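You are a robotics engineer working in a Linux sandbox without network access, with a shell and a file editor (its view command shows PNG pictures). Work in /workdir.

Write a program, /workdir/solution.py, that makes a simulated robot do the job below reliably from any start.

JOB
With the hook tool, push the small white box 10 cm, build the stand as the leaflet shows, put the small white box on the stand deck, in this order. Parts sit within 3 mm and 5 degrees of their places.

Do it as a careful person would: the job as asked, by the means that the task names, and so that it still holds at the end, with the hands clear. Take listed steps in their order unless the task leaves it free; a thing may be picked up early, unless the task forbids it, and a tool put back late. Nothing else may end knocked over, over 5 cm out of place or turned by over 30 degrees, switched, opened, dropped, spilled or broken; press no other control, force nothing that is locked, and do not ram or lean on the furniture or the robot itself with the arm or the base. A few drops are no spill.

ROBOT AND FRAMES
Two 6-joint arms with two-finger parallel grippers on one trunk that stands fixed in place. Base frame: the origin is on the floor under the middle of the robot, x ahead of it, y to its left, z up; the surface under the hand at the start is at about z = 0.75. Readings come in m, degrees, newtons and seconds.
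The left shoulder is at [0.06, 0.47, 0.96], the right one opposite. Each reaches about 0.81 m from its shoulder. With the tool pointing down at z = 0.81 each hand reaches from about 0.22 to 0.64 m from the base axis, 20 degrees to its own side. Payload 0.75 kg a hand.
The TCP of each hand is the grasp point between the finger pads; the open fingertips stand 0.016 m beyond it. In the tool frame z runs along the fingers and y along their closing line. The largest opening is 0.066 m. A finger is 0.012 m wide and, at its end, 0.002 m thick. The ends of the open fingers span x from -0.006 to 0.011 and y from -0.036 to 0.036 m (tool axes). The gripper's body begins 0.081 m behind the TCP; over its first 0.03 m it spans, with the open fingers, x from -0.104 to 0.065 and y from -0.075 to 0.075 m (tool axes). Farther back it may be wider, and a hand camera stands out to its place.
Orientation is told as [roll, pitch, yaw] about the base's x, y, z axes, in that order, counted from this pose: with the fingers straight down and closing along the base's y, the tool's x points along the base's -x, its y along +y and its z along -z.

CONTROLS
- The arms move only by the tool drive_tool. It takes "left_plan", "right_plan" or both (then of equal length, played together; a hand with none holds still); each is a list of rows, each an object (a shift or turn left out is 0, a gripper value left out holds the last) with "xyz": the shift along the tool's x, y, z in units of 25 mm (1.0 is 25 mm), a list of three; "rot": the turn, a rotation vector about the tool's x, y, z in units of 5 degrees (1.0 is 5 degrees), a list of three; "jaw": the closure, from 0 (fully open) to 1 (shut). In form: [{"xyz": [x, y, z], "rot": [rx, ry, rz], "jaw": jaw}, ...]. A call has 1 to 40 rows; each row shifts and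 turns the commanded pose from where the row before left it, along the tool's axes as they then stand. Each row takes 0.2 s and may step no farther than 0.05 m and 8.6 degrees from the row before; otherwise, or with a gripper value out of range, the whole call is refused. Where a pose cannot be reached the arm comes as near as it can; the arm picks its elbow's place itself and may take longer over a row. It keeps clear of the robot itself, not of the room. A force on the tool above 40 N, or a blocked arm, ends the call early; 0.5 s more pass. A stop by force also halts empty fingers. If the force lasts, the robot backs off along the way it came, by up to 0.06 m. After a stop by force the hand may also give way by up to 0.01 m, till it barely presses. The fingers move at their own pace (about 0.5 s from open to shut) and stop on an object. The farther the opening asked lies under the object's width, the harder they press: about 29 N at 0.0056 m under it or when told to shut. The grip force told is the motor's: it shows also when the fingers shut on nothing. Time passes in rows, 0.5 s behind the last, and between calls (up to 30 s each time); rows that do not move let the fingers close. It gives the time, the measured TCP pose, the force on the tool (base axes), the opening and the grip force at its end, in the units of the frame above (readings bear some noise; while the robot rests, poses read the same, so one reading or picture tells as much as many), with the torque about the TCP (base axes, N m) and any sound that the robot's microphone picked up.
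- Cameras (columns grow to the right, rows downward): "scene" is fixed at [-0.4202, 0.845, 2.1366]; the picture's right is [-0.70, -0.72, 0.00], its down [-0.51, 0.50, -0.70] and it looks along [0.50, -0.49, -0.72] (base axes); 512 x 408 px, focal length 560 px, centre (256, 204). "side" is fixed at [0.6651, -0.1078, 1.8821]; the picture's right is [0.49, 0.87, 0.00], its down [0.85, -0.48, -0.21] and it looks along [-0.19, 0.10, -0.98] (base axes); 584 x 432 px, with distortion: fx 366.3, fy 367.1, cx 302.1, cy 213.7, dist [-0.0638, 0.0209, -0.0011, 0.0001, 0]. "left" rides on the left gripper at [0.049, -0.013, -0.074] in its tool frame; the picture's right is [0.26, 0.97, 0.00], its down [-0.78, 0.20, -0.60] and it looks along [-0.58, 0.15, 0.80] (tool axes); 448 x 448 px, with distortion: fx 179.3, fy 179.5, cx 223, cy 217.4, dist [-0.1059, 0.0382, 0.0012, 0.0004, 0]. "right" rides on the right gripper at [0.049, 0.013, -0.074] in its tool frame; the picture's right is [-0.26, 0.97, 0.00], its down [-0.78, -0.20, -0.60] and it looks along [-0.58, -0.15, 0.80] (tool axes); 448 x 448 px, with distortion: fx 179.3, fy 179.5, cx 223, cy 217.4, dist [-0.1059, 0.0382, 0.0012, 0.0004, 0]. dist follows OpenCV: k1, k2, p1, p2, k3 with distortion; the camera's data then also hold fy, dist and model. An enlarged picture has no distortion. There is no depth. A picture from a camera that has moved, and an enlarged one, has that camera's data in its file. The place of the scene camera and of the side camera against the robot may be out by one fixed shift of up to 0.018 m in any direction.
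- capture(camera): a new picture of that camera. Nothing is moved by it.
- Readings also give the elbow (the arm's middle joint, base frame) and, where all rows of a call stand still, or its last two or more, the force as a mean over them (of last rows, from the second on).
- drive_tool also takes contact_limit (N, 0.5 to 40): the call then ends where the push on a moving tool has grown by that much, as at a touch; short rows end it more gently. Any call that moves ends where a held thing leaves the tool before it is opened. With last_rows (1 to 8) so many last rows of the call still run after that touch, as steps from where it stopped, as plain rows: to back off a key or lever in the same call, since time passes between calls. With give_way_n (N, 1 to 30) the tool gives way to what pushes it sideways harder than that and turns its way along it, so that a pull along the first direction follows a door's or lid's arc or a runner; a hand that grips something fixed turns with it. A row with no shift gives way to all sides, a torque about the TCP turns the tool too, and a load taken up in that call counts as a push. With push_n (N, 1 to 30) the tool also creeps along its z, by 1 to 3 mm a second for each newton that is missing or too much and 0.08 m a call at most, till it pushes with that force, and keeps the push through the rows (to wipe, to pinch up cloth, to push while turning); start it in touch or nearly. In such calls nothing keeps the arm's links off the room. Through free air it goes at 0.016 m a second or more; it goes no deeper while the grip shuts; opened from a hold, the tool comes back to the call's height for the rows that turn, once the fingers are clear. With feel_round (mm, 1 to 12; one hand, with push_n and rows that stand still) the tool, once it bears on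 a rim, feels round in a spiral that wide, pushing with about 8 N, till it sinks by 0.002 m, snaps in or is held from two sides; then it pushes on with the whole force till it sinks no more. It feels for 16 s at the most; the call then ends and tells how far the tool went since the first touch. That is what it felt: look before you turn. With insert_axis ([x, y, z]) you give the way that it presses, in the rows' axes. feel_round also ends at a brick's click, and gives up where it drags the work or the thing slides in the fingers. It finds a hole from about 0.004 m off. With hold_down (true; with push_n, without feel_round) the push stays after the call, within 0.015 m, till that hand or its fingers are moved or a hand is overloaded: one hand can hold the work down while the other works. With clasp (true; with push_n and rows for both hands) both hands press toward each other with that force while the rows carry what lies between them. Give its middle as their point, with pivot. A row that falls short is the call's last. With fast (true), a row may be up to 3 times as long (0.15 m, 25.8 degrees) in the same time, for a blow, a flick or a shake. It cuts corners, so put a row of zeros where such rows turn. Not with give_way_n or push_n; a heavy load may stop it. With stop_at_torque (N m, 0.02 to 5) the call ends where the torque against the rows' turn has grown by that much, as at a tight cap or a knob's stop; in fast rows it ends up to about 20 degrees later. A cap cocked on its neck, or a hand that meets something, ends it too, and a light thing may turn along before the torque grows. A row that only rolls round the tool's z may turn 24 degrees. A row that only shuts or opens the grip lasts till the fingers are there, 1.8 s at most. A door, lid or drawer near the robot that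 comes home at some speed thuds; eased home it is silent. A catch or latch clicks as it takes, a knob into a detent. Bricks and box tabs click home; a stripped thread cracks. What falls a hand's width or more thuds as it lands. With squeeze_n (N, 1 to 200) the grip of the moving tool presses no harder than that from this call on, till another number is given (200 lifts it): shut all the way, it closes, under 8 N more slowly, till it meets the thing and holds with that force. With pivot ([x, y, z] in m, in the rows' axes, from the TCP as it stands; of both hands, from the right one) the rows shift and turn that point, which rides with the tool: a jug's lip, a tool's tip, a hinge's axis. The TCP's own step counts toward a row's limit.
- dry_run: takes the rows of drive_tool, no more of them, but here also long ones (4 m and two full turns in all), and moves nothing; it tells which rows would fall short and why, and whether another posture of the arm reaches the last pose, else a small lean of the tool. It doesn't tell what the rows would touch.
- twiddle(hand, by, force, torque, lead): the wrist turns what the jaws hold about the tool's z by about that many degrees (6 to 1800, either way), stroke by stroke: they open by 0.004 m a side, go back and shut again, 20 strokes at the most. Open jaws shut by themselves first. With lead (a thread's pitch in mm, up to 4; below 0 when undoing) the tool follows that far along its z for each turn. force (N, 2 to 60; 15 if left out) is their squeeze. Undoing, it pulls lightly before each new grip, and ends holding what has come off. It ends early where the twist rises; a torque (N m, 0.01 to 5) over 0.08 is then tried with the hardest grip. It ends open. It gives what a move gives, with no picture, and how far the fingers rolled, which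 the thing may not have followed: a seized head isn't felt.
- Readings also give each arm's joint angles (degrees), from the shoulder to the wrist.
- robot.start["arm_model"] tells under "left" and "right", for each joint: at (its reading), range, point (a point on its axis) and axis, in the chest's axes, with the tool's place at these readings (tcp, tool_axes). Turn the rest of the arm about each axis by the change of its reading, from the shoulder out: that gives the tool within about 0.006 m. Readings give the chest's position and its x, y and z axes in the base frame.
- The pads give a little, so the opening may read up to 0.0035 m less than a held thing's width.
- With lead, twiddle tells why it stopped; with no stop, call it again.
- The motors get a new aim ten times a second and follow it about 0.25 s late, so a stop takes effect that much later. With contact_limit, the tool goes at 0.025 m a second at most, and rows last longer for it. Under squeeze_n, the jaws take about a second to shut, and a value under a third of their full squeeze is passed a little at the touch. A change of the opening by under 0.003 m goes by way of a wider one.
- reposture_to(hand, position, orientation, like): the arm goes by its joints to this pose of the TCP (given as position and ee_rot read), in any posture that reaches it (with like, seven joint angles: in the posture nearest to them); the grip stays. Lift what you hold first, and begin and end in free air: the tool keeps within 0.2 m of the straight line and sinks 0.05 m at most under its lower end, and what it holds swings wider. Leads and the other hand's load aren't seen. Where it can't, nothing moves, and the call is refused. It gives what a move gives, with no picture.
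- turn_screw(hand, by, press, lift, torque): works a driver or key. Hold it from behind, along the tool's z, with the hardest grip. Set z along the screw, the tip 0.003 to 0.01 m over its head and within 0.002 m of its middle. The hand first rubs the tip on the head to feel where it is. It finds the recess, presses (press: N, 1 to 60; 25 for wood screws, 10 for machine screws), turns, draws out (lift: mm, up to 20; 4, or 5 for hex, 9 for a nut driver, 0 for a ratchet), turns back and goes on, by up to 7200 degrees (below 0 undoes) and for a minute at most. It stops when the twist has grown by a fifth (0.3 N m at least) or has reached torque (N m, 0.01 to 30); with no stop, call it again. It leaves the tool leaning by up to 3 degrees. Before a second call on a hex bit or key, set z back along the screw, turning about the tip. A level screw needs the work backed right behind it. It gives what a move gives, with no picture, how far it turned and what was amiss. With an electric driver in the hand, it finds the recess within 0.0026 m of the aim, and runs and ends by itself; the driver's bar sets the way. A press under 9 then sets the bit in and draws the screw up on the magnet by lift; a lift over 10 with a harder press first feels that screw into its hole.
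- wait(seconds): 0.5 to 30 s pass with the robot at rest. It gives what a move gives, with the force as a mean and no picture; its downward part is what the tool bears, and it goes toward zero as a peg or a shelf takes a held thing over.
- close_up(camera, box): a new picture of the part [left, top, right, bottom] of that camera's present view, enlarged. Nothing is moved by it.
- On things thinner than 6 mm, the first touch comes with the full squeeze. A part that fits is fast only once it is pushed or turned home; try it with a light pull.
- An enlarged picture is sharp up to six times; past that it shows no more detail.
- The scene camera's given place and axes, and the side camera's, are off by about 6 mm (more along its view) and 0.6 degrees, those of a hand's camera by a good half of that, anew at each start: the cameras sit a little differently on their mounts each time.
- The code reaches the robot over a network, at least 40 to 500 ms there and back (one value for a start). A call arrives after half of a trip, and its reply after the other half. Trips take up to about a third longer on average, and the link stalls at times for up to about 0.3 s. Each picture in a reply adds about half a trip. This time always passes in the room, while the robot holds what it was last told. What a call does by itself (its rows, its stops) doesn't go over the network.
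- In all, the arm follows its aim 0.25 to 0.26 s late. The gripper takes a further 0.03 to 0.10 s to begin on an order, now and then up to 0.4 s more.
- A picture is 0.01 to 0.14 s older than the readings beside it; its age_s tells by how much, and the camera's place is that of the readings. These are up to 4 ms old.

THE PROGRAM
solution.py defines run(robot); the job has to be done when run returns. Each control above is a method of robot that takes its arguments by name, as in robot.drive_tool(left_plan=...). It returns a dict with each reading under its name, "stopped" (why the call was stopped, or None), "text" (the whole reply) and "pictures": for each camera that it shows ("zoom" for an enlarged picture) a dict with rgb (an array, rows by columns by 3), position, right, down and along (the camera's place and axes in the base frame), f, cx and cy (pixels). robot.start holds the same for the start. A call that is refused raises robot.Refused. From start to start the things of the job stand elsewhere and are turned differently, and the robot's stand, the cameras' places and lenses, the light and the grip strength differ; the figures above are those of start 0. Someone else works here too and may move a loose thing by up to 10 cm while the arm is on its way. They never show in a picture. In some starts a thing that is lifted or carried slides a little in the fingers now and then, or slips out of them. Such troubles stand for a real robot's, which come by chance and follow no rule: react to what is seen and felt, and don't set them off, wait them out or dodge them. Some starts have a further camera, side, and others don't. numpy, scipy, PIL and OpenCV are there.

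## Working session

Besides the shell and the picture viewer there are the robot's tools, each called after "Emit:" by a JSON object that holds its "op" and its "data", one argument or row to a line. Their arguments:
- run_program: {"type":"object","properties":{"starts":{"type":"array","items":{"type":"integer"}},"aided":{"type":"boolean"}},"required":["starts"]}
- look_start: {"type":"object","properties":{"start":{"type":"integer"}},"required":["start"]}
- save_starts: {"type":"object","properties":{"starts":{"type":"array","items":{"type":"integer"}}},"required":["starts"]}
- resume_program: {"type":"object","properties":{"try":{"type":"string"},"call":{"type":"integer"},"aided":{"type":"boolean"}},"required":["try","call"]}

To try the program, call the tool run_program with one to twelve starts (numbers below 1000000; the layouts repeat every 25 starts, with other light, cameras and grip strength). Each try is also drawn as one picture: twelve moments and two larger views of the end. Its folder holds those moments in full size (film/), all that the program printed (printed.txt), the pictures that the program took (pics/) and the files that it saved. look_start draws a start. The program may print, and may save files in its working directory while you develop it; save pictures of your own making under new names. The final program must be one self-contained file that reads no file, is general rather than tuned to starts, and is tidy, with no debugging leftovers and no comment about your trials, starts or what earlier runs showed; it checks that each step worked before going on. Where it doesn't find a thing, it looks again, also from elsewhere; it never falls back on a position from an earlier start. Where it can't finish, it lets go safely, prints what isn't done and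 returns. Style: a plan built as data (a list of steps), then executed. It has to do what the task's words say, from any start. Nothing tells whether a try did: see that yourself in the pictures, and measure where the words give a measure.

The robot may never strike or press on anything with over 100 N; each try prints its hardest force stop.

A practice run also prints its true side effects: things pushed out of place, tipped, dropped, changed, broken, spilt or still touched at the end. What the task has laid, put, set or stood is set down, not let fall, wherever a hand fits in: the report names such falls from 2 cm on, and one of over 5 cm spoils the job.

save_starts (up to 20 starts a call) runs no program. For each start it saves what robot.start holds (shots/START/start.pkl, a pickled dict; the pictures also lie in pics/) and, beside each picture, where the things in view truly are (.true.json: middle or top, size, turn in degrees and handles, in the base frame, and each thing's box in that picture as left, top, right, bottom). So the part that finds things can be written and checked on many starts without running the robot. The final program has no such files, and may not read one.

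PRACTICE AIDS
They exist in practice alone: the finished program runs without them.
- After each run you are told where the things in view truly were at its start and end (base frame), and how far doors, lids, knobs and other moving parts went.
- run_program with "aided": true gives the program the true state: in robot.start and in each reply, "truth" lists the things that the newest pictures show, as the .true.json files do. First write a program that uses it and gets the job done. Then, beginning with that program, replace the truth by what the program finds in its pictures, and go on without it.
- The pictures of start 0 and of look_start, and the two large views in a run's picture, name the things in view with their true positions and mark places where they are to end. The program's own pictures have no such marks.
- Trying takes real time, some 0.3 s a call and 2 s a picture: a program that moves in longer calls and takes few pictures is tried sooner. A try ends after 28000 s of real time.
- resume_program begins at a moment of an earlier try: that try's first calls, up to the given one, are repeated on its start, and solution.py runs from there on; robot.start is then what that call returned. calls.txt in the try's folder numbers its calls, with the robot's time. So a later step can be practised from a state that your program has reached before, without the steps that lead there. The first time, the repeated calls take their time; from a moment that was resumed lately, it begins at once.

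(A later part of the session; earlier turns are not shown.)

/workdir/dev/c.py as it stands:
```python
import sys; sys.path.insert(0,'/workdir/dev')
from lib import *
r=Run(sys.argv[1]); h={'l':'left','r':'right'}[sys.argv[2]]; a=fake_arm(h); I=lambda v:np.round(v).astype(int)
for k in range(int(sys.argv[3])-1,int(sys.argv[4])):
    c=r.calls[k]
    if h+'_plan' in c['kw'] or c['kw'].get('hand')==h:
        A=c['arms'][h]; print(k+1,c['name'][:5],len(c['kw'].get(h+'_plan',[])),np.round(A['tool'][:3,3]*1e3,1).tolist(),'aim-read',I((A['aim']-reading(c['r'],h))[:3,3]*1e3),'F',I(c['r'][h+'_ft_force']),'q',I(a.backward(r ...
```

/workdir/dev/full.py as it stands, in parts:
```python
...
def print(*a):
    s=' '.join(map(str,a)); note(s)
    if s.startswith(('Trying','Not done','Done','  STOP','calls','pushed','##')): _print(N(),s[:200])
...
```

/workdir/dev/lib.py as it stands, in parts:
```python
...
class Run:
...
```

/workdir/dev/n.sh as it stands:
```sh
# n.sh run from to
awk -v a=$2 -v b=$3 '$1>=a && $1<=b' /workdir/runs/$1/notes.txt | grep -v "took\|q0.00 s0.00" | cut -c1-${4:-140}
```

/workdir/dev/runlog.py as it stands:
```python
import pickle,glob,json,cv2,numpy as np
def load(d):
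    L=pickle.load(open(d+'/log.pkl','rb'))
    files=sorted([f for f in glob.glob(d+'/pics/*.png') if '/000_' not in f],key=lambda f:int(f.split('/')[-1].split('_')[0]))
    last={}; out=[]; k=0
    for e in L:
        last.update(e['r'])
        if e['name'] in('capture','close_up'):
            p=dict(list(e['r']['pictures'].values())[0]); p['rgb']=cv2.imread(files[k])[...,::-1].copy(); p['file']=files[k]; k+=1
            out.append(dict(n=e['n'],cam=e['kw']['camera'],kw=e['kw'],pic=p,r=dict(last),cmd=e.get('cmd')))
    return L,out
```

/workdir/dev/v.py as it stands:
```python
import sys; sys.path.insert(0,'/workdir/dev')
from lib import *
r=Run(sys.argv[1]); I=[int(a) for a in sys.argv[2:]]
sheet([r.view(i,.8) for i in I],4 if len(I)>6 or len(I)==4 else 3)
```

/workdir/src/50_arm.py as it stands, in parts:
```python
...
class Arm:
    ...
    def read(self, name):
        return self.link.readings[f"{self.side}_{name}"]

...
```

Emit:
{"op": "run_program", "data": {
  "starts": [50,51,54,55,65,71],
  "aided": true
}}

```text
start 50: the program ran to its end; ended at 1740 s after 805 calls; force stops 0; side effects: none; picture: runs/020_start50/film.png
truly, at the start (base frame, m): hook tool middle [0.719, 0.26, 0.771], turned -87.0 degrees; small white box middle [0.5, 0.175, 0.784], turned -61.0 degrees; stand base middle [0.453, -0.016, 0.764], turned 16.0 degrees; stand deck middle [0.548, -0.272, 0.778], turned 27.0 degrees; stand leg middle [0.468, 0.423, 0.794], turned -85.0 degrees; stand leg middle [0.476, 0.319, 0.794], turned -85.0 degrees; stand leg middle [0.358, 0.414, 0.794], turned -85.0 degrees; stand leg middle [0.366, 0.311, 0.794], turned -85.0 degrees; red marker post middle [0.347, -0.297, 0.787], turned -91.0 degrees; green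 marker post middle [0.41, -0.167, 0.776], turned -47.0 degrees; blue marker post middle [0.378, -0.51, 0.77], turned -25.0 degrees; stand deck top [0.549, -0.276, 0.77], turned 27.0 degrees; deck tray middle [0.421, -0.358, 0.758], turned -91.0 degrees; leg tray middle [0.417, 0.367, 0.76], turned -85.0 degrees; box stand leaflet middle [0.81, -0.3, 0.883], turned -90.0 degrees
truly, at the end (base frame, m): hook tool middle [0.719, 0.259, 0.771], turned -87.0 degrees; small white box middle [0.355, 0.0, 0.875], turned -155.0 degrees; stand base middle [0.355, 0.002, 0.764], turned 24.0 degrees; stand deck middle [0.354, 0.002, 0.849], turned 24.0 degrees; stand leg middle [0.323, -0.054, 0.802], turned 58.0 degrees; stand leg middle [0.387, 0.058, 0.802], turned 42.0 degrees; stand leg middle [0.292, 0.015, 0.802], turned 103.0 degrees; stand leg middle [0.418, -0.012, 0.802], turned 133.0 degrees; red marker post middle [0.267, 0.018, 0.874], turned -21.0 degrees; green marker post middle [0.402, 0.078, 0.868], turned -98.0 degrees; blue marker post middle [0.442, -0.014, 0.862], turned 134.0 degrees; stand deck top [0.356, -0.002, 0.841], turned 24.0 degrees; leg tray middle [0.417, 0.367, 0.76], turned -85.0 degrees; deck tray middle [0.421, -0.358, 0.758], turned -91.0 degrees; table scale tare button middle [0.494, 0.57, 0.769], slid to -0.0 (shut 0.0, open 0.002); table scale middle [0.58, 0.625, 0.759], turned -90.0 degrees
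truly, parts that move: table scale tare button slides from 0 (shut) to 2 (open) mm: -0 at the start, -0 to -0 on the way, -0 at the end; test lamp switch turns from -7 (shut) to 7 (open) degrees: 7 at the start, 7 to 7 on the way, 7 at the end
198 pushed 106.0
solution.py:1999: UserWarning: Gimbal lock detected. Setting third angle to zero since it is not possible to uniquely determine all angles.
  def flat_leg(b): lay_flat(b,b.legs[2])
365 ## laid leg [402.8 312.8 764.5] [-72.4 90.0 0.0] 0.004
solution.py:2000: UserWarning: Gimbal lock detected. Setting third angle to zero since it is not possible to uniquely determine all angles.
  def flat_post(b): lay_flat(b,list(b.posts.values())[int(abs(b.left.offsets[0])*1e7)%3])
619 ## laid red post [344.4 -343.5 764.5] [20.4 90.0 0.0] 0.004
805 Done.
805 calls 805 pics 192 clock 1740.0 cpu 358

start 51: the program ran to its end; ended at 1253 s after 516 calls; force stops 0; side effects: none; picture: runs/020_start51/film.png
truly, at the start (base frame, m): hook tool middle [0.721, 0.298, 0.771], turned -82.0 degrees; small white box middle [0.453, 0.19, 0.784], turned 93.0 degrees; stand base middle [0.483, -0.102, 0.764], turned -169.0 degrees; stand deck middle [0.446, -0.384, 0.782], turned 10.0 degrees; stand leg middle [0.459, 0.444, 0.794], turned -113.0 degrees; stand leg middle [0.418, 0.348, 0.794], turned -113.0 degrees; stand leg middle [0.358, 0.487, 0.794], turned -113.0 degrees; stand leg middle [0.317, 0.392, 0.794], turned -113.0 degrees; red marker post middle [0.284, -0.284, 0.787], turned -96.0 degrees; green marker post middle [0.216, -0.098, 0.776], turned 77.0 degrees; blue marker post middle [0.284, -0.173, 0.77], turned -171.0 degrees; stand deck top [0.446, -0.388, 0.774], turned 10.0 degrees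; leg tray middle [0.388, 0.418, 0.76], turned -113.0 degrees; deck tray middle [0.353, -0.351, 0.758], turned -96.0 degrees; table scale tare button middle [0.444, 0.62, 0.769], slid to -0.0 (shut 0.0, open 0.002)
truly, at the end (base frame, m): hook tool middle [0.72, 0.299, 0.771], turned -82.0 degrees; small white box middle [0.348, 0.208, 0.784], turned 95.0 degrees; stand base middle [0.343, -0.023, 0.764], turned -178.0 degrees; stand deck middle [0.446, -0.384, 0.782], turned 10.0 degrees; stand leg middle [0.459, 0.444, 0.794], turned -113.0 degrees; stand leg middle [0.292, -0.063, 0.802], turned 42.0 degrees; stand leg middle [0.374, -0.009, 0.771], turned -86.0 degrees; stand leg middle [0.396, -0.06, 0.802], turned 89.0 degrees; red marker post middle [0.284, -0.284, 0.787], turned -96.0 degrees; green marker post middle [0.417, -0.159, 0.776], turned 3.0 degrees; blue marker post middle [0.284, -0.173, 0.77], turned -171.0 degrees; stand deck top [0.446, -0.388, 0.774], turned 10.0 degrees; leg tray middle [0.388, 0.418, 0.76], turned -113.0 degrees; deck tray middle [0.353, -0.351, 0.758], turned -96.0 degrees; table scale tare button middle [0.444, 0.62, 0.769], slid to -0.0 (shut 0.0, open 0.002); table scale middle [0.53, 0.675, 0.759], turned -90.0 degrees
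truly, parts that move: table scale tare button slides from 0 (shut) to 2 (open) mm: -0 at the start, -0 to -0 on the way, -0 at the end; test lamp switch turns from -7 (shut) to 7 (open) degrees: 7 at the start, 7 to 7 on the way, 7 at the end; mailer box lid turns from 0 (shut) to 125 (open) degrees: -0 at the start, -0 to -0 on the way, -0 at the end
187 pushed 106.4
solution.py:1999: UserWarning: Gimbal lock detected. Setting third angle to zero since it is not possible to uniquely determine all angles.
  def flat_leg(b): lay_flat(b,b.legs[2])
386 ## laid leg [478.2 391.2 764.5] [-154.9 90.0 0.0] 0.004
474 Trying to press leg 3 into the base: the left arm can't reach that far.
503 Trying to press leg 3 into the base: the left arm was stopped (out of reach).
504 Trying to press leg 3 into the base: the leg can't be brought to its place as it is held.
505 Trying to press leg 3 into the base: the leg can't be brought to its place as it is held.
506 Trying to press leg 3 into the base: the leg can't be brought to its place as it is held.
507 Trying to press leg 3 into the base: the leg can't be brought to its place as it is held.
514 Not done: press leg 3 into the base; press leg 4 into the base; put the deck on the legs; lay a post flat; press the red post on its pin; press the green post on its pin; press the blue post on its pi
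514 calls 514 pics 122 clock 1252.9 cpu 319

start 54: the program ran to its end; ended at 2044 s after 874 calls; force stops 0; side effects: none; picture: runs/020_start54/film.png
truly, at the start (base frame, m): hook tool middle [0.73, 0.376, 0.771], turned -82.0 degrees; small white box middle [0.774, 0.447, 0.784], turned -104.0 degrees; stand base middle [0.411, 0.164, 0.764], turned -104.0 degrees; stand deck middle [0.52, -0.23, 0.775], turned -123.0 degrees; stand leg middle [0.429, 0.547, 0.794], turned -88.0 degrees; stand leg middle [0.432, 0.443, 0.794], turned -88.0 degrees; stand leg middle [0.318, 0.544, 0.794], turned -88.0 degrees; stand leg middle [0.322, 0.44, 0.794], turned -88.0 degrees; red marker post middle [0.292, -0.143, 0.787], turned -99.0 degrees; green marker post middle [0.218, 0.094, 0.776], turned 113.0 degrees; blue marker post middle [0.268, -0.384, 0.77], turned 77.0 degrees; stand deck top [0.515, -0.228, 0.767], turned -123.0 degrees; deck tray middle [0.358, -0.213, 0.758], turned -99.0 degrees; leg tray middle [0.375, 0.494, 0.76], turned -88.0 degrees; table scale tare button middle [0.444, 0.72, 0.769], slid to -0.0 (shut 0.0, open 0.002); box stand leaflet middle [0.741, -0.181, 0.883], turned -91.0 degrees
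truly, at the end (base frame, m): hook tool middle [0.73, 0.376, 0.771], turned -82.0 degrees; small white box middle [0.311, 0.027, 0.875], turned -92.0 degrees; stand base middle [0.315, 0.028, 0.764], turned -92.0 degrees; stand deck middle [0.316, 0.028, 0.849], turned -92.0 degrees; stand leg middle [0.28, 0.082, 0.802], turned -129.0 degrees; stand leg middle [0.275, -0.022, 0.802], turned -63.0 degrees; stand leg middle [0.356, 0.078, 0.802], turned 74.0 degrees; stand leg middle [0.351, -0.026, 0.802], turned -19.0 degrees; red marker post middle [0.368, 0.1, 0.874], turned 155.0 degrees; green marker post middle [0.363, -0.048, 0.868], turned -144.0 degrees; blue marker post middle [0.263, -0.045, 0.862], turned 82.0 degrees; leg tray middle [0.378, 0.493, 0.76], turned -88.0 degrees; deck tray middle [0.358, -0.214, 0.758], turned -99.0 degrees; table scale tare button middle [0.444, 0.72, 0.769], slid to -0.0 (shut 0.0, open 0.002); test lamp switch middle [0.667, -0.511, 0.779], turned to 7.0 degrees (shut -7.0, open 7.0)
truly, parts that move: table scale tare button slides from 0 (shut) to 2 (open) mm: -0 at the start, -0 to -0 on the way, -0 at the end; test lamp switch turns from -7 (shut) to 7 (open) degrees: 7 at the start, 7 to 7 on the way, 7 at the end; mailer box lid turns from 0 (shut) to 125 (open) degrees: -0 at the start, -0 to -0 on the way, -0 at the end; tracker power switch turns from -7 (shut) to 7 (open) degrees: -7 at the start, -7 to -7 on the way, -7 at the end; log key slides from 0 (shut) to 5 (open) mm: -0 at the start, -0 to -0 on the way, -0 at the end
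305 pushed 104.4
solution.py:1999: UserWarning: Gimbal lock detected. Setting third angle to zero since it is not possible to uniquely determine all angles.
  def flat_leg(b): lay_flat(b,b.legs[2])
487 ## laid leg [364.2 497.5 764.5] [-65.7 90.0 0.0] 0.004
solution.py:2000: UserWarning: Gimbal lock detected. Setting third angle to zero since it is not possible to uniquely determine all angles.
  def flat_post(b): lay_flat(b,list(b.posts.values())[int(abs(b.left.offsets[0])*1e7)%3])
669 ## laid blue post [244.6 -375.2 760.5] [11.2 90.0 0.0] 0.0
874 Done.
874 calls 874 pics 210 clock 2043.9 cpu 405

start 55: the program ran to its end; ended at 1598 s after 808 calls; force stops 0; side effects: none; picture: runs/020_start55/film.png
truly, at the start (base frame, m): hook tool middle [0.707, 0.226, 0.771], turned -79.0 degrees; small white box middle [0.705, 0.349, 0.784], turned -74.0 degrees; stand base middle [0.423, 0.144, 0.764], turned -25.0 degrees; stand deck middle [0.439, -0.194, 0.773], turned -1.0 degrees; stand leg middle [0.44, 0.449, 0.794], turned -100.0 degrees; stand leg middle [0.423, 0.346, 0.794], turned -100.0 degrees; stand leg middle [0.331, 0.467, 0.794], turned -100.0 degrees; stand leg middle [0.314, 0.364, 0.794], turned -100.0 degrees; red marker post middle [0.298, -0.288, 0.787], turned -92.0 degrees; green marker post middle [0.382, -0.36, 0.78], turned 157.0 degrees; blue marker post middle [0.326, -0.431, 0.774], turned 93.0 degrees; stand deck top [0.439, -0.199, 0.766], turned -1.0 degrees; leg tray middle [0.377, 0.406, 0.76], turned -100.0 degrees; deck tray middle [0.371, -0.35, 0.758], turned -92.0 degrees
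truly, at the end (base frame, m): hook tool middle [0.707, 0.225, 0.771], turned -79.0 degrees; small white box middle [0.307, 0.016, 0.875], turned -155.0 degrees; stand base middle [0.308, 0.011, 0.764], turned 24.0 degrees; stand deck middle [0.308, 0.011, 0.849], turned -156.0 degrees; stand leg middle [0.34, 0.067, 0.802], turned -135.0 degrees; stand leg middle [0.245, 0.025, 0.802], turned -78.0 degrees; stand leg middle [0.371, -0.002, 0.802], turned 68.0 degrees; stand leg middle [0.276, -0.044, 0.802], turned 0.0 degrees; red marker post middle [0.396, -0.004, 0.874], turned 173.0 degrees; green marker post middle [0.261, -0.064, 0.868], turned -4.0 degrees; blue marker post middle [0.22, 0.027, 0.862], turned -138.0 degrees; stand deck top [0.306, 0.015, 0.841], turned -156.0 degrees; leg tray middle [0.377, 0.406, 0.76], turned -100.0 degrees; deck tray middle [0.374, -0.353, 0.758], turned -92.0 degrees; table scale tare button middle [0.444, 0.62, 0.769], slid to -0.0 (shut 0.0, open 0.002); table scale middle [0.53, 0.675, 0.759], turned -90.0 degrees
truly, parts that move: table scale tare button slides from 0 (shut) to 2 (open) mm: -0 at the start, -0 to -0 on the way, -0 at the end; test lamp switch turns from -7 (shut) to 7 (open) degrees: 7 at the start, 7 to 7 on the way, 7 at the end
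192 pushed 104.6
solution.py:1999: UserWarning: Gimbal lock detected. Setting third angle to zero since it is not possible to uniquely determine all angles.
  def flat_leg(b): lay_flat(b,b.legs[2])
423 ## laid leg [462.4 406.6 764.5] [160.6 90.0 0.0] 0.004
solution.py:2000: UserWarning: Gimbal lock detected. Setting third angle to zero since it is not possible to uniquely determine all angles.
  def flat_post(b): lay_flat(b,list(b.posts.values())[int(abs(b.left.offsets[0])*1e7)%3])
604 ## laid green post [371.7 -335.5 764.5] [-121.4 90.0 0.0] 0.004
808 Done.
808 calls 808 pics 179 clock 1597.5 cpu 250

start 65: the program ran to its end; ended at 1591 s after 801 calls; force stops 0; side effects: none; picture: runs/020_start65/film.png
truly, at the start (base frame, m): hook tool middle [0.711, 0.318, 0.771], turned -75.0 degrees; small white box middle [0.761, 0.348, 0.784], turned -96.0 degrees; stand base middle [0.438, 0.177, 0.764], turned -8.0 degrees; stand deck middle [0.469, -0.206, 0.78], turned -148.0 degrees; stand leg middle [0.435, 0.479, 0.794], turned -98.0 degrees; stand leg middle [0.42, 0.376, 0.794], turned -98.0 degrees; stand leg middle [0.326, 0.494, 0.794], turned -98.0 degrees; stand leg middle [0.311, 0.391, 0.794], turned -98.0 degrees; red marker post middle [0.289, -0.268, 0.787], turned -80.0 degrees; green marker post middle [0.369, -0.029, 0.776], turned 82.0 degrees; blue marker post middle [0.236, -0.063, 0.77], turned -149.0 degrees; stand deck top [0.466, -0.202, 0.772], turned -148.0 degrees; leg tray middle [0.373, 0.435, 0.76], turned -98.0 degrees; deck tray middle [0.374, -0.314, 0.758], turned -80.0 degrees; table scale tare button middle [0.444, 0.67, 0.769], slid to -0.0 (shut 0.0, open 0.002); box stand leaflet middle [0.73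, -0.208, 0.883], turned -83.0 degrees
truly, at the end (base frame, m): hook tool middle [0.712, 0.318, 0.771], turned -75.0 degrees; small white box middle [0.293, 0.045, 0.875], turned -168.0 degrees; stand base middle [0.292, 0.041, 0.764], turned 12.0 degrees; stand deck middle [0.293, 0.042, 0.849], turned -168.0 degrees; stand leg middle [0.335, 0.089, 0.802], turned 8.0 degrees; stand leg middle [0.249, -0.007, 0.802], turned -88.0 degrees; stand leg middle [0.234, 0.068, 0.802], turned -113.0 degrees; stand leg middle [0.351, 0.015, 0.802], turned -72.0 degrees; red marker post middle [0.375, 0.008, 0.874], turned 136.0 degrees; green marker post middle [0.23, -0.022, 0.868], turned 79.0 degrees; blue marker post middle [0.21, 0.076, 0.862], turned -124.0 degrees; stand deck top [0.292, 0.046, 0.841], turned -168.0 degrees; leg tray middle [0.373, 0.435, 0.76], turned -98.0 degrees; deck tray middle [0.379, -0.318, 0.758], turned -80.0 degrees; table scale tare button middle [0.444, 0.67, 0.769], slid to -0.0 (shut 0.0, open 0.002)
truly, parts that move: table scale tare button slides from 0 (shut) to 2 (open) mm: -0 at the start, -0 to -0 on the way, -0 at the end; test lamp switch turns from -7 (shut) to 7 (open) degrees: 7 at the start, 7 to 7 on the way, 7 at the end; mailer box lid turns from 0 (shut) to 125 (open) degrees: -0 at the start, -0 to -0 on the way, -0 at the end
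190 pushed 107.7
solution.py:1999: UserWarning: Gimbal lock detected. Setting third angle to zero since it is not possible to uniquely determine all angles.
  def flat_leg(b): lay_flat(b,b.legs[2])
405 ## laid leg [373.9 399.8 764.5] [-58.3 90.0 0.0] 0.004
solution.py:2000: UserWarning: Gimbal lock detected. Setting third angle to zero since it is not possible to uniquely determine all angles.
  def flat_post(b): lay_flat(b,list(b.posts.values())[int(abs(b.left.offsets[0])*1e7)%3])
582 ## laid red post [339.6 -313.2 764.5] [-72.2 90.0 0.0] 0.004
801 Done.
801 calls 801 pics 175 clock 1590.5 cpu 278

start 71: the program ran to its end; ended at 1632 s after 696 calls; force stops 0; side effects: white box tipped; picture: runs/020_start71/film.png
truly, at the start (base frame, m): hook tool middle [0.692, 0.278, 0.771], turned -78.0 degrees; small white box middle [0.715, 0.405, 0.784], turned -85.0 degrees; stand base middle [0.407, 0.092, 0.764], turned 96.0 degrees; stand deck middle [0.54, -0.175, 0.773], turned -82.0 degrees; stand leg middle [0.428, 0.441, 0.794], turned -92.0 degrees; stand leg middle [0.425, 0.338, 0.794], turned -92.0 degrees; stand leg middle [0.318, 0.444, 0.794], turned -92.0 degrees; stand leg middle [0.315, 0.34, 0.794], turned -92.0 degrees; red marker post middle [0.295, -0.284, 0.787], turned -90.0 degrees; green marker post middle [0.354, -0.155, 0.776], turned -45.0 degrees; blue marker post middle [0.354, -0.304, 0.774], turned 30.0 degrees; stand deck top [0.536, -0.176, 0.765], turned -82.0 degrees; leg tray middle [0.371, 0.391, 0.76], turned -92.0 degrees; deck tray middle [0.37, -0.344, 0.758], turned -90.0 degrees
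truly, at the end (base frame, m): hook tool middle [0.692, 0.278, 0.771], turned -78.0 degrees; small white box middle [0.344, 0.013, 0.875], turned -83.0 degrees; stand base middle [0.347, 0.014, 0.764], turned 97.0 degrees; stand deck middle [0.347, 0.014, 0.849], turned -83.0 degrees; stand leg middle [0.303, 0.061, 0.802], turned 139.0 degrees; stand leg middle [0.315, -0.042, 0.802], turned 139.0 degrees; stand leg middle [0.378, 0.07, 0.802], turned -58.0 degrees; stand leg middle [0.391, -0.033, 0.802], turned 140.0 degrees; red marker post middle [0.387, 0.094, 0.874], turned 39.0 degrees; green marker post middle [0.406, -0.053, 0.868], turned -160.0 degrees; blue marker post middle [0.307, -0.066, 0.862], turned -126.0 degrees; stand deck top [0.343, 0.013, 0.841], turned -83.0 degrees; leg tray middle [0.372, 0.391, 0.76], turned -92.0 degrees; deck tray middle [0.37, -0.345, 0.758], turned -90.0 degrees; table scale tare button middle [0.444, 0.62, 0.769], slid to -0.0 (shut 0.0, open 0.002); table scale middle [0.53, 0.675, 0.759], turned -90.0 degrees
truly, parts that move: table scale tare button slides from 0 (shut) to 2 (open) mm: -0 at the start, -0 to -0 on the way, -0 at the end; test lamp switch turns from -7 (shut) to 7 (open) degrees: 7 at the start, 7 to 7 on the way, 7 at the end
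162 pushed 106.5
solution.py:1999: UserWarning: Gimbal lock detected. Setting third angle to zero since it is not possible to uniquely determine all angles.
  def flat_leg(b): lay_flat(b,b.legs[2])
311 ## laid leg [378.0 365.0 764.5] [-141.6 90.0 0.0] 0.004
solution.py:2000: UserWarning: Gimbal lock detected. Setting third angle to zero since it is not possible to uniquely determine all angles.
  def flat_post(b): lay_flat(b,list(b.posts.values())[int(abs(b.left.offsets[0])*1e7)%3])
482 ## laid blue post [369.5 -296.5 764.5] [-42.4 90.0 0.0] 0.004
622   STOP 622 stopped in row 18 (left hand): the held thing left the tool; the commanded pose is now the measured one
623 Trying to put the box on the deck: the left arm was stopped (stopped in row 18 (left hand): the held thing left the tool; the commanded pose is now the measured one).
696 Done.
696 calls 696 pics 161 clock 1631.4 cpu 234
```

```bash
cd /workdir; bash dev/n.sh 020_start71 600 696 150; python dev/c.py 020_start71 l 616 624
```

```text
602 p140 sight r deck q0.99 s0.66 ok at [343.6 15.0 832.8] [0.1 0.0 -82.8] d[-0.5 0.5 -0.7] err[-3.4 1.0 -0.2] y-83 t0
602 sits deck True dz 0.8 xy 204.4
602 == put the box on the deck (1424 s)
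607 p141 sight l box q0.76 s1.00 ok at [604.6 399.9 747.2] [-0.2 0.2 4.0] d[0.7 0.1 -0.4] err[-3.3 2.0 -2.8] y-86 t0
608 p142 sight l box q0.75 s1.00 ok at [603.7 400.2 746.9] [-0.3 0.3 3.9] d[-0.9 0.3 -0.4] err[-4.2 2.4 -3.1] y-86 t0
608 take box l0 leeway 24
612 p143 sight l box q0.77 s1.00 ok at [605.2 399.4 747.7] [-0.3 0.1 3.9] d[1.5 -0.8 0.8] err[-2.7 1.6 -2.3] y-86 t0
616 settle 1 nudges, miss [-0.3 -0.3 -0.6 0.1 -0.2 0.0]
621 p144 hold l box q0.71 w61.6 [0.2 0.1 -0.7 0.1 -0.1 0.0] err[-3.3 1.8 -1.5] y-86 t0
622   STOP 622 stopped in row 18 (left hand): the held thing left the tool; the commanded pose is now the measured one
622   TEXT 622 heard: thud
623 Trying to put the box on the deck: the left arm was stopped (stopped in row 18 (left hand): the held thing left the tool; the commanded pose is no
623 release box at [566.2 261.9 939.5] [0.1 0.7 5.5] w11.3
630 p145 seek box at [566.7 261.8]: 1
633 p146 sight l box q0.87 s1.00 ok at [598.6 409.4 747.7] [0.3 -0.0 74.3] d[-0.4 0.8 -1.4] err[-3.2 2.3 -2.3] y-106 t90
634 p147 sight l box q0.86 s1.00 ok at [598.9 409.2 748.0] [0.2 -0.0 74.3] d[0.3 -0.1 0.2] err[-3.0 2.2 -2.0] y-106 t90
635 p148 sight l box q0.86 s1.00 ok at [599.2 409.1 748.4] [0.2 -0.0 74.3] d[0.3 -0.1 0.4] err[-2.7 2.1 -1.6] y-106 t90
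635 take box l0 leeway 25
639 p149 sight l box q0.84 s1.00 ok at [599.1 408.9 747.8] [0.2 -0.0 74.3] d[-0.1 -0.2 -0.6] err[-2.8 1.8 -2.2] y-106 t90
643 settle 1 nudges, miss [-0.1 -0.5 -0.1 -0.0 -0.3 -0.0]
648 p150 hold l box q0.75 w60.8 [0.4 0.2 -0.4 0.4 -0.2 0.6] err[-3.6 1.9 -1.9] y-106 t90
651 p151 hold l box q0.76 w60.8 [0.0 0.1 -0.1 -0.2 0.5 -0.0] err[-1.2 0.7 1.1] y-82 t90
652 p152 sight l deck q0.88 s0.27 ok at [345.3 14.4 835.3] [0.2 -0.4 -82.8] d[1.7 -0.6 2.5] err[-1.8 0.5 2.3] y-83 t0
655 p153 hold l box q0.79 w60.8 [0.1 0.0 -0.1 -0.3 0.3 -0.3] err[-1.4 1.0 0.9] y-82 t90
658 settle 1 nudges, miss [-0.7 0.4 -0.1 0.0 -0.2 0.1]
659 release box at [342.6 13.7 841.9] [-0.5 0.5 97.0] w60.8
664 p154 sight l deck q1.00 s0.24 ok at [344.7 14.4 833.2] [-0.3 -0.3 -82.8] d[-0.5 0.0 -2.1] err[-2.2 0.5 0.2] y-83 t0
665 p155 sight l box q0.93 s1.00 ok at [343.0 14.1 840.2] [0.2 0.2 97.1] d[0.9 0.5 0.4] err[-0.9 1.3 -0.8] y-83 t90
665 sits box True dz 1.1 xy 2.3
665 == put the hook back (1559 s)
668 p156 sight l hook q0.86 s0.89 ok at [687.8 439.6 775.9] [-1.5 0.9 -102.4] d[-0.4 -0.2 0.5] err[-4.3 1.1 -0.7] y-102 t1
668 take hook l13 leeway 7
672 p157 sight l hook q0.90 s0.50 ok at [689.1 440.4 775.7] [-1.3 0.9 -102.5] d[1.2 0.8 -0.2] err[-3.5 1.8 -0.6] y-102 t1
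676 settle 1 nudges, miss [-0.0 -0.6 0.2 0.0 0.3 -0.0]
679 p158 hold l hook q0.82 w39.4 [-0.1 -0.1 -0.8 0.1 0.9 0.3] err[-3.8 2.1 -2.0] y-102 t1
682 p159 hold l hook q0.82 w39.4 [-0.3 0.1 -0.0 -0.2 -1.0 -0.1] err[-3.2 1.1 -0.4] y-78 t1
687 settle 2 nudges, miss [0.3 0.1 -0.8 -0.1 -0.1 0.3]
688 release hook at [563.5 466.2 776.4] [-1.4 1.4 -78.1] w39.4
694 p160 sight l hook q0.88 s1.00 ok at [563.8 467.0 774.2] [-0.8 0.9 -78.1] d[0.3 0.8 -2.1] err[-3.6 2.2 -1.1] y-78 t1
694 == clear the hands (1623 s)
696 Done.
696 calls 696 pics 161 clock 1631.4 cpu 234
617 repos 0 [560.2, 395.9, 774.4] aim-read [5 1 7] F [-19   2   3] q [ -8  44  77  -1  58 -15] w65.5
619 drive 5 [561.8, 396.4, 773.6] aim-read [4 0 8] F [-8  0  2] q [ -8  45  77  -1  58 -14] w61.6
620 drive 11 [560.7, 396.6, 800.1] aim-read [11 -1 29] F [-2  0 -9] q [ -8  42  77  -1  61 -15] w61.6
622 drive 33 [522.6, 255.9, 968.7] aim-read [-228 -249  -19] F [0 1 0] q [-25  33  59  -1  88 -33] w36.3
623 repos 0 [523.6, 257.6, 965.3] aim-read [-1 -2  3] F [-4  2  2] q [-24  33  60  -1  88 -33] w11.3
624 drive 2 [522.0, 257.0, 962.8] aim-read [ 0 -1  6] F [-12   7  -2] q [-25  33  59  -1  88 -33] w65.9
```

```bash
cd /workdir && cat > dev/slides.py <<'E'
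import sys,glob,re
import numpy as np
for pat in sys.argv[1:]:
  for d in sorted(glob.glob('/workdir/runs/'+pat)):
    N=open(d+'/notes.txt').read().split('\n'); out=[]; box=[]
    for l in N:
        if ' took ' in l: first=True; w=l.split()[-1]
        m=re.search(r'hold (.) (.*?) q([\d.]+) w([\d.]+) \[(.*?)\]',l)
        if m:
            v=np.array(m[5].split(),float)
            if np.linalg.norm(v[:3])>(3.5 if first else 1.5): out.append('%s%s:%s'%(m[2][:4],'*'*first,','.join('%.0f'%x for x in v)))
            if m[2]=='box' and first: box.append('%s>%s:%s'%(w,m[4],','.join('%.0f'%x for x in v)))
            first=False
        if 'STOP' in l and 'left the tool' in l: out.append('OUT-'+last)
        m=re.search(r' take (\w+).* ([lr]\d+) ',l)
        if m: last=m[1]
        if m and last=='box': box.append(m[2])
    print(d[-11:],' '.join(out),'| box',' '.join(box))
E
python dev/slides.py '017*' '018*' '019*' '020*'
```

```text
017_start27 deck:2,1,-4,2,75,3 deck:-6,1,-2,-2,-5,1 deck:1,-0,1,1,2,-2 deck:-1,0,2,-1,0,0 deck:0,-0,-4,-0,1,0 deck:0,-0,-2,-0,0,0 deck:3,-0,-2,-0,-2,-1 deck:-2,-1,6,-0,-0,0 deck:-0,0,-2,1,-0,-1 deck:-0,0,2,-1,0,1 deck:-2,-0,4,-0,-0,0 deck:-0,-0,2,2,0,0 deck:0,1,-3,-1,0,-0 deck:2,0,-0,0,0,-1 deck:-1,0,-3,-0,0,1 deck:2,0,-0,0,-1,-0 deck:1,-1,-4,-1,-0,-1 deck:-1,0,3,0,-1,0 deck:-0,0,-2,-6,0,-2 deck:-1,-0,2,2,-0,1 deck:1,0,-3,-3,0,-1 | box 
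017_start28 hook:1,0,-2,1,-2,-1 deck:-1,-0,2,-1,-0,-0 deck:0,0,-2,1,0,0 | box l0 w61.6>61.6:-1,0,1,-1,-1,-1
017_start32 hook:1,0,2,2,4,-1 deck:1,0,11,-0,-0,-0 | box 
017_start36 hook:-1,-0,1,-10,-2,1 leg:1,-0,-1,-0,-1,0 blue:-1,-0,2,0,2,0 blue:2,0,-2,1,-49,-0 | box l1 w61.4>61.4:-0,1,-0,0,0,1
017_start37 hook:-2,0,1,-1,14,-2 | box 
017_start40 leg*:4,-0,10,0,1,0 leg:0,0,2,0,-0,0 box:-3,2,-0,0,2,4 hook:-0,0,2,1,-2,0 | box l0 w60.7>60.7:-0,0,-0,0,-0,0
017_start42  | box l2 w61.6>61.6:-1,1,0,-1,-1,-0
017_start46 hook:-0,0,4,1,4,-0 box:-2,-1,-0,1,3,-0 | box l0 w60.9>60.9:0,-0,-0,0,0,-0
018_start26 leg*:4,-0,-6,0,4,0 | box l0 w61.7>61.5:1,-0,-0,2,0,1
018_start27 OUT-base OUT-base OUT-base | box l0 w60.9>60.9:-0,0,-0,-0,0,-0
018_start29 hook:-1,0,2,-2,-0,1 | box l0 w61.1>61.1:-0,0,-0,0,-0,-0
018_start30 hook:-2,0,4,-1,4,-0 OUT-base deck:0,-0,3,-1,0,-0 | box l0 w60.6>60.6:0,1,-1,1,0,1
018_start31 hook:-0,0,3,-1,4,0 OUT-base box*:-6,2,-2,-0,-0,5 | box l1 w58.8>58.8:-6,2,-2,-0,-0,5
018_start32 leg:-0,0,3,0,-2,-0 deck*:-0,0,15,-0,-1,-0 | box l0 w60.5>60.5:-1,0,-1,0,0,0
018_start33  | box l0 w60.5>60.5:-0,-1,0,0,-0,-0
018_start34 leg*:0,0,-4,-0,-2,0 | box l0 w60.8>60.8:-0,1,-0,0,0,1
018_start35  | box l0 w60.7>60.7:0,1,-1,0,0,0
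018_start37 hook:-4,0,2,-1,6,-2 box:-2,0,1,-1,-0,-1 box:2,-0,-1,1,1,1 | box l0 w61.4>61.4:1,-0,-1,1,-0,0
018_start38  | box l0 w61.7>61.7:-0,1,-1,1,0,1
018_start39 OUT-base | box l0 w61.2>61.2:-0,0,-0,-0,0,-0
019_start41  | box l0 w61.2>61.2:-0,0,1,-0,-0,-0
019_start43  | box l0 w60.9>60.9:0,-1,-0,-0,-0,-0
019_start44 OUT-box | box l0 l0 w60.2>60.2:-0,1,0,1,-0,1
019_start45  | box l0 w61.0>61.0:0,0,-0,-0,1,-0
019_start47  | box l0 w60.6>60.6:-0,0,0,1,-0,0
019_start48  | box l0 w60.5>60.5:-2,-0,0,-0,-0,0
019_start49 leg:1,0,2,0,-0,-0 OUT-hook | box l0 w61.0>61.0:0,0,-0,0,0,0
019_start50  | box 
019_start52  | box l1 w61.2>61.2:-1,0,1,-0,-1,-0
019_start53 hook*:3,-0,-3,1,-4,0 hook:-3,-0,1,-2,-2,1 hook:-4,-0,-2,0,1,-0 leg*:1,0,-4,-0,-1,0 box:1,-0,-1,1,1,1 | box l0 w61.4>61.4:-1,1,1,-1,-1,-1
019_start61  | box l0 w61.1>61.1:1,1,-1,0,1,-0
019_start67  | box l1 w61.5>61.2:-1,-0,0,1,-1,1
020_start50  | box l1 w61.2>61.2:0,0,-0,0,-0,1
020_start51 leg:-0,-0,2,0,-2,-0 leg*:-0,0,4,2,-85,-1 leg:2,-0,2,-3,80,-1 leg:-6,0,-3,1,3,-0 leg:1,0,-8,-2,87,-2 | box 
020_start54 hook:1,0,-1,2,0,-0 hook:-2,-0,2,-3,-2,1 | box l0 w61.1>61.1:-1,0,-0,0,-0,0
020_start55 leg:0,-0,2,0,0,-0 deck*:-1,0,14,-0,-1,-0 gree*:4,-0,1,-3,-2,1 | box l0 w60.7>60.7:-0,0,-0,0,0,0
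020_start65 hook:-0,0,3,-0,2,-0 hook:0,-0,3,1,-3,-0 | box l0 w60.5>60.5:0,0,-0,-0,-0,0
020_start71 leg:-1,0,2,0,1,-0 OUT-box | box l0 w61.6>61.6:0,0,-1,0,-0,0 l0 w60.8>60.8:0,0,-0,0,-0,1
```

```bash
cd /workdir && cat > /tmp/g.py <<'E'
import sys; sys.path.insert(0,'/workdir/dev')
from lib import *
import re
for d in sorted(glob.glob('/workdir/runs/01[789]*')+glob.glob('/workdir/runs/020*')):
    r=Run(d); N=open(d+'/notes.txt').read().split('\n'); o=[]
    for i,l in enumerate(N):
        if ' took ' in l:
            n=int(l.split()[0]); R=r.calls[n-1]['r']
            if last=='box': o.append('box gf %.1f/%.1f w%.1f'%(R['left_grip_force'],r.calls[n]['r']['left_grip_force'],R['left_grip_width']*1e3))
            if last=='hook' and not o: o.append('hook %.1f'%R['left_grip_force'])
        m=re.search(r' take (\w+)',l)
        if m: last=m[1]
    print(r.name[-7:],' '.join(o),end=' | ')
E
python /tmp/g.py
```

```text
start27 hook 22.4 | start28 hook 33.1 box gf 8.6/8.4 w61.6 | start32 hook 29.1 | start36 hook 23.1 box gf 10.4/10.4 w61.4 | start37 hook 33.0 | start40 hook 33.0 box gf 9.1/9.4 w60.7 | start42 hook 33.2 box gf 8.9/9.3 w61.6 | start46 hook 33.3 box gf 8.8/8.2 w60.9 | start26 hook 33.2 box gf 8.8/8.7 w61.7 | start27 hook 22.5 box gf 10.0/10.3 w60.9 | start29 hook 28.3 box gf 9.8/9.5 w61.1 | start30 hook 31.3 box gf 8.8/9.2 w60.6 | start31 hook 26.8 box gf 9.7/10.2 w58.8 | start32 hook 28.8 box gf 8.6/8.3 w60.5 | start33 hook 32.6 box gf 9.6/9.9 w60.5 | start34 hook 32.9 box gf 9.9/9.5 w60.8 | start35 hook 33.2 box gf 9.1/9.2 w60.7 | start37 hook 33.4 box gf 9.3/9.3 w61.4 | start38 hook 33.0 box gf 8.8/9.1 w61.7 | start39 hook 28.3 box gf 9.7/9.8 w61.2 | start41 hook 21.1 box gf 10.1/9.4 w61.2 | start43 hook 33.3 box gf 8.7/8.6 w60.9 | start44 hook 21.9 box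 gf 9.9/0.0 w60.8 box gf 10.1/11.0 w60.2 | start45 hook 27.8 box gf 9.1/10.0 w61.0 | start47 hook 32.5 box gf 9.4/9.0 w60.6 | start48 hook 33.0 box gf 9.8/9.6 w60.5 | start49 hook 22.0 box gf 9.7/9.7 w61.0 | start50 hook 32.7 | start52 hook 33.1 box gf 9.1/9.3 w61.2 | start53 hook 33.1 box gf 8.5/9.2 w61.4 | start61 hook 32.8 box gf 8.4/9.0 w61.1 | start67 hook 30.0 box gf 8.9/9.1 w61.5 | start50 hook 33.3 box gf 8.8/8.8 w61.2 | start51 hook 31.5 | start54 hook 24.7 box gf 11.3/10.8 w61.1 | start55 hook 24.2 box gf 10.8/10.7 w60.7 | start65 hook 33.0 box gf 8.9/9.7 w60.5 | start71 hook 26.5 box gf 9.7/9.7 w61.6 box gf 9.7/9.7 w60.8 | - box 68mm > jaw 66mm -> two-hand clasp. layout 12: blue post lying.
```

```bash
cd /workdir && python dev/v.py 020_start71 142 143 144 147 149 150; cat /tmp/z1.out; wc -l /tmp/z1
```

```text
50 /tmp/z1
```

View /tmp/a.png

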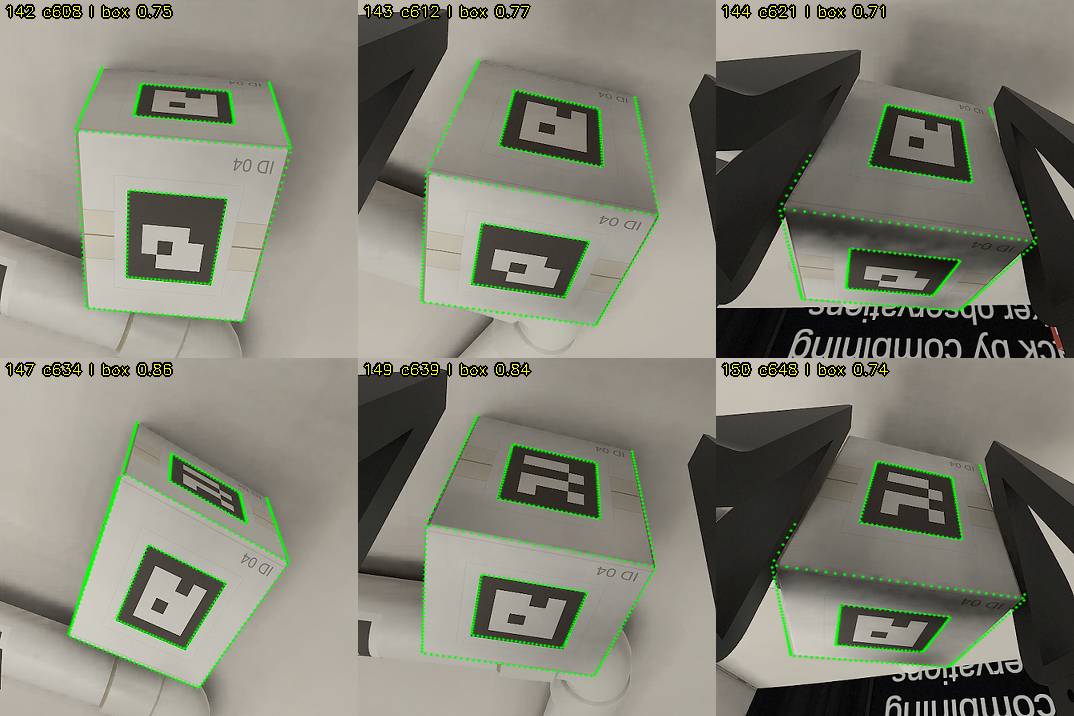

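```bash
cd /workdir && bash dev/n.sh 020_start51 386 516 135 | grep -v "settle"; python dev/c.py 020_start51 l 466 475
```

```text
386 ## laid leg [478.2 391.2 764.5] [-154.9 90.0 0.0] 0.004
389 p89 seek leg at [445.4 408.2]: 1
392 p90 sight l leg q0.43 s0.63 NO at [584.0 477.1 761.8] [179.8 87.6 107.5] d[1.2 1.0 -0.1] 
395 p91 seek leg at [500.0 500.0]: 2
398 p92 sight l leg q0.25 s0.84 NO at [416.4 352.2 755.6] [-4.3 -4.3 -0.4] d[3.8 1.7 -2.9] 
401 p93 sight l leg q0.32 s0.75 NO at [591.1 506.7 759.3] [0.0 87.3 -89.3] d[-0.5 -0.8 -0.4] 
404 p94 seek leg at [500.0 250.0]: 2
407 p95 sight l leg q0.28 s0.78 NO at [379.9 207.3 755.6] [-0.6 1.1 0.0] d[-1.2 -0.9 -0.1] 
410 p96 sight l leg q0.51 s0.46 NO at [638.0 150.3 761.2] [-0.6 89.4 -74.7] d[0.5 -0.5 0.6] 
413 p97 seek leg at [270.0 500.0]: 1
416 p98 sight l leg q0.24 s0.69 NO at [256.2 365.7 760.3] [4.0 88.6 28.3] d[1.0 2.9 2.2] 
419 p99 seek leg at [270.0 250.0]: 0
422 p100 seek leg at [730.0 500.0]: 1
425 p101 sight l leg q0.49 s0.23 NO at [745.5 527.8 763.7] [179.4 88.8 8.8] d[9.5 -6.2 0.7] 
428 p102 seek leg at [730.0 250.0]: 0
431 p103 seek leg at [500.0 0.0]: 1
436 p104 sight r leg q0.09 s0.58 NO at [387.1 -47.0 761.8] [-0.9 89.4 -46.7] d[0.8 -1.2 0.7] 
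439 p105 seek leg at [270.0 0.0]: 0
442 p106 seek leg at [730.0 0.0]: 0
447 p107 seek leg at [445.4 408.2]: 1
450 p108 sight l leg q0.47 s1.00 NO at [405.3 421.8 765.0] [-179.6 85.1 157.2] d[-6.2 -1.4 7.2] 
453 p109 seek leg at [500.0 500.0]: 1
456 p110 sight l leg q0.62 s1.00 ok at [405.3 423.3 764.0] [180.0 88.8 154.6] d[-6.8 -1.2 1.0] err[-8.3 6.0 0.2] y64 t90
456 == press leg 3 into the base (1101 s)
459 p111 sight l leg q0.58 s1.00 ok at [405.7 422.9 763.9] [180.0 88.5 154.6] d[0.4 -0.4 -0.2] err[-7.9 5.6 -0.1] y64 t90
459 take leg l4 leeway 17
463 p112 sight l leg q0.55 s1.00 ok at [404.9 423.5 762.7] [176.0 89.8 150.7] d[-0.8 0.6 -1.2] err[-8.6 6.1 -0.4] y64 t90
470 p113 hold l leg q0.58 w16.6 [-0.4 0.1 4.5 1.5 -84.7 -1.4] err[-0.6 1.9 -14.2] y63 t90
473 p114 hold l leg q0.73 w16.6 [1.7 -0.5 1.9 -2.9 80.3 -1.3] err[11.6 3.7 -0.9] y-123 t96
474 p115 sight l base q0.91 s0.29 ok at [341.1 -18.5 749.2] [0.4 -0.1 3.5] d[0.1 0.6 -0.6] err[0.0 3.4 0.6] y-177 t0
474 Trying to press leg 3 into the base: the left arm can't reach that far.
478 p116 hold l leg q0.61 w16.6 [-6.0 0.1 -3.4 0.8 3.4 -0.2] err[-1.7 2.5 -6.1] y8 t175
479 p117 sight l base q0.93 s0.27 ok at [342.2 -20.1 749.3] [0.3 -0.1 3.6] d[1.2 -1.6 0.2] err[1.2 1.8 0.8] y-177 t0
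484 p118 sight l base q0.78 s0.37 ok at [340.8 -19.4 749.9] [0.2 -0.1 3.6] d[-1.5 0.8 0.6] err[-0.2 2.6 1.4] y-177 t0
485 p119 hold l leg q0.64 w16.6 [0.0 0.0 -0.1 -0.0 -0.4 -0.0] err[-1.2 3.4 -5.6] y9 t179
494 press 4 dz 0.4 clicked False
495 press 8 dz 0.6 clicked False
496 press 12 dz -2.3 clicked False
497 press 18 dz -40.7 clicked False
501 p120 sight l base q0.79 s0.35 ok at [342.0 -20.7 750.1] [0.1 -0.1 2.2] d[1.2 -1.4 0.2] err[-1.0 2.2 1.6] y-178 t0
502 p121 hold l leg q0.54 w16.3 [0.6 0.1 -8.5 -2.1 87.0 -2.3] err[-14.8 2.3 -0.1] y109 t87
503   TEXT 503 left hand out of reach, approached as far as the arm can: row 6 (row 6: the arm would meet the robot's body; short by 0.
503 Trying to press leg 3 into the base: the left arm was stopped (out of reach).
504 Trying to press leg 3 into the base: the leg can't be brought to its place as it is held.
505 Trying to press leg 3 into the base: the leg can't be brought to its place as it is held.
506 Trying to press leg 3 into the base: the leg can't be brought to its place as it is held.
507 Trying to press leg 3 into the base: the leg can't be brought to its place as it is held.
508 == let go (1226 s)
509 release leg at [342.0 -6.1 844.3] [-0.3 53.2 0.9] w16.3
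514 Not done: press leg 3 into the base; press leg 4 into the base; put the deck on the legs; lay a post flat; press the red post on it
514 calls 514 pics 122 clock 1252.9 cpu 319
466 repos 0 [456.3, 399.1, 768.8] aim-read [ 7 -2 17] F [19 -5 -8] q [-13  50  75   5  88  10] w27.6
468 drive 5 [456.1, 399.0, 769.2] aim-read [ 8 -2 17] F [14 -4 -1] q [-13  50  75   5  88  10] w16.6
469 drive 11 [456.4, 399.3, 796.3] aim-read [ 6 -2 20] F [14 -3 -8] q [-13  47  76   5  91  10] w16.6
471 drive 38 [382.2, 23.8, 901.3] aim-read [ 2 -5 28] F [ 6 -9 -4] q [-63  34  76  29  59 101] w16.6
472 repos 0 [382.2, 23.6, 901.7] aim-read [ 2 -5 27] F [ 3 -5 -6] q [-63  34  76  29  59 101] w16.6
475 drive 11 [380.7, 22.8, 929.3] aim-read [ 2 -2 30] F [-1  1 -8] q [-63  32  73  28  63 104] w16.6
```

```bash
cd /workdir && for r in 50 54 55 65 71; do echo "-- $r"; awk '/== lay a/{p=1} /== press leg 4|== see that/{p=0} p' runs/020_start$r/notes.txt | grep -E "take|press [0-9]|Trying" | cut -d' ' -f2- | sed 's/leeway //; s/clicked //; s/press /p/; s/False/-/; s/True/+/' | tr '\n' ';'; echo; done
```

```text
-- 50
take leg l4 27;take leg l4 34;p4 dz 0.2 +;p2 dz 1.1 +;take red post r4 21;take red post r4 27;p2 dz 0.3 +;p2 dz 0.9 +;take green post r0 27;p2 dz 0.9 +;take blue post r0 30;p2 dz 0.0 +;p2 dz 0.9 +;
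-- 54
take leg l4 21;take leg l1 25;p4 dz 0.2 +;p2 dz 0.8 +;take blue post r9 29;take red post r0 33;p2 dz 1.8 +;p2 dz 1.1 +;take green post l0 34;p2 dz 0.9 +;take blue post r4 40;p2 dz -0.1 +;p2 dz 0.8 +;
-- 55
take leg l8 24;take leg l8 9;p4 dz 0.7 +;p2 dz 1.1 +;take green post r5 31;take red post r0 27;p2 dz 0.3 +;p2 dz 0.9 +;take green post r4 35;p2 dz 0.9 +;p2 dz 0.8 +;take blue post r0 24;p2 dz 1.3 -;p4 dz 0.2 +;p2 dz 1.0 +;
-- 65
take leg l4 25;take leg l4 33;p4 dz -0.1 +;p2 dz 1.0 +;take red post r4 14;take red post r4 26;p2 dz 0.7 +;p2 dz 0.6 +;take green post r1 23;p2 dz 0.5 +;p2 dz 0.9 +;take blue post r0 26;p2 dz 0.4 +;p2 dz 1.0 +;
-- 71
take leg l5 31;take leg l5 2;p4 dz 0.4 +;p2 dz 1.1 +;take blue post r4 13;take red post r0 28;p2 dz 0.9 +;take green post r0 28;p2 dz 0.6 +;take blue post r4 22;p2 dz 0.7 +;
```

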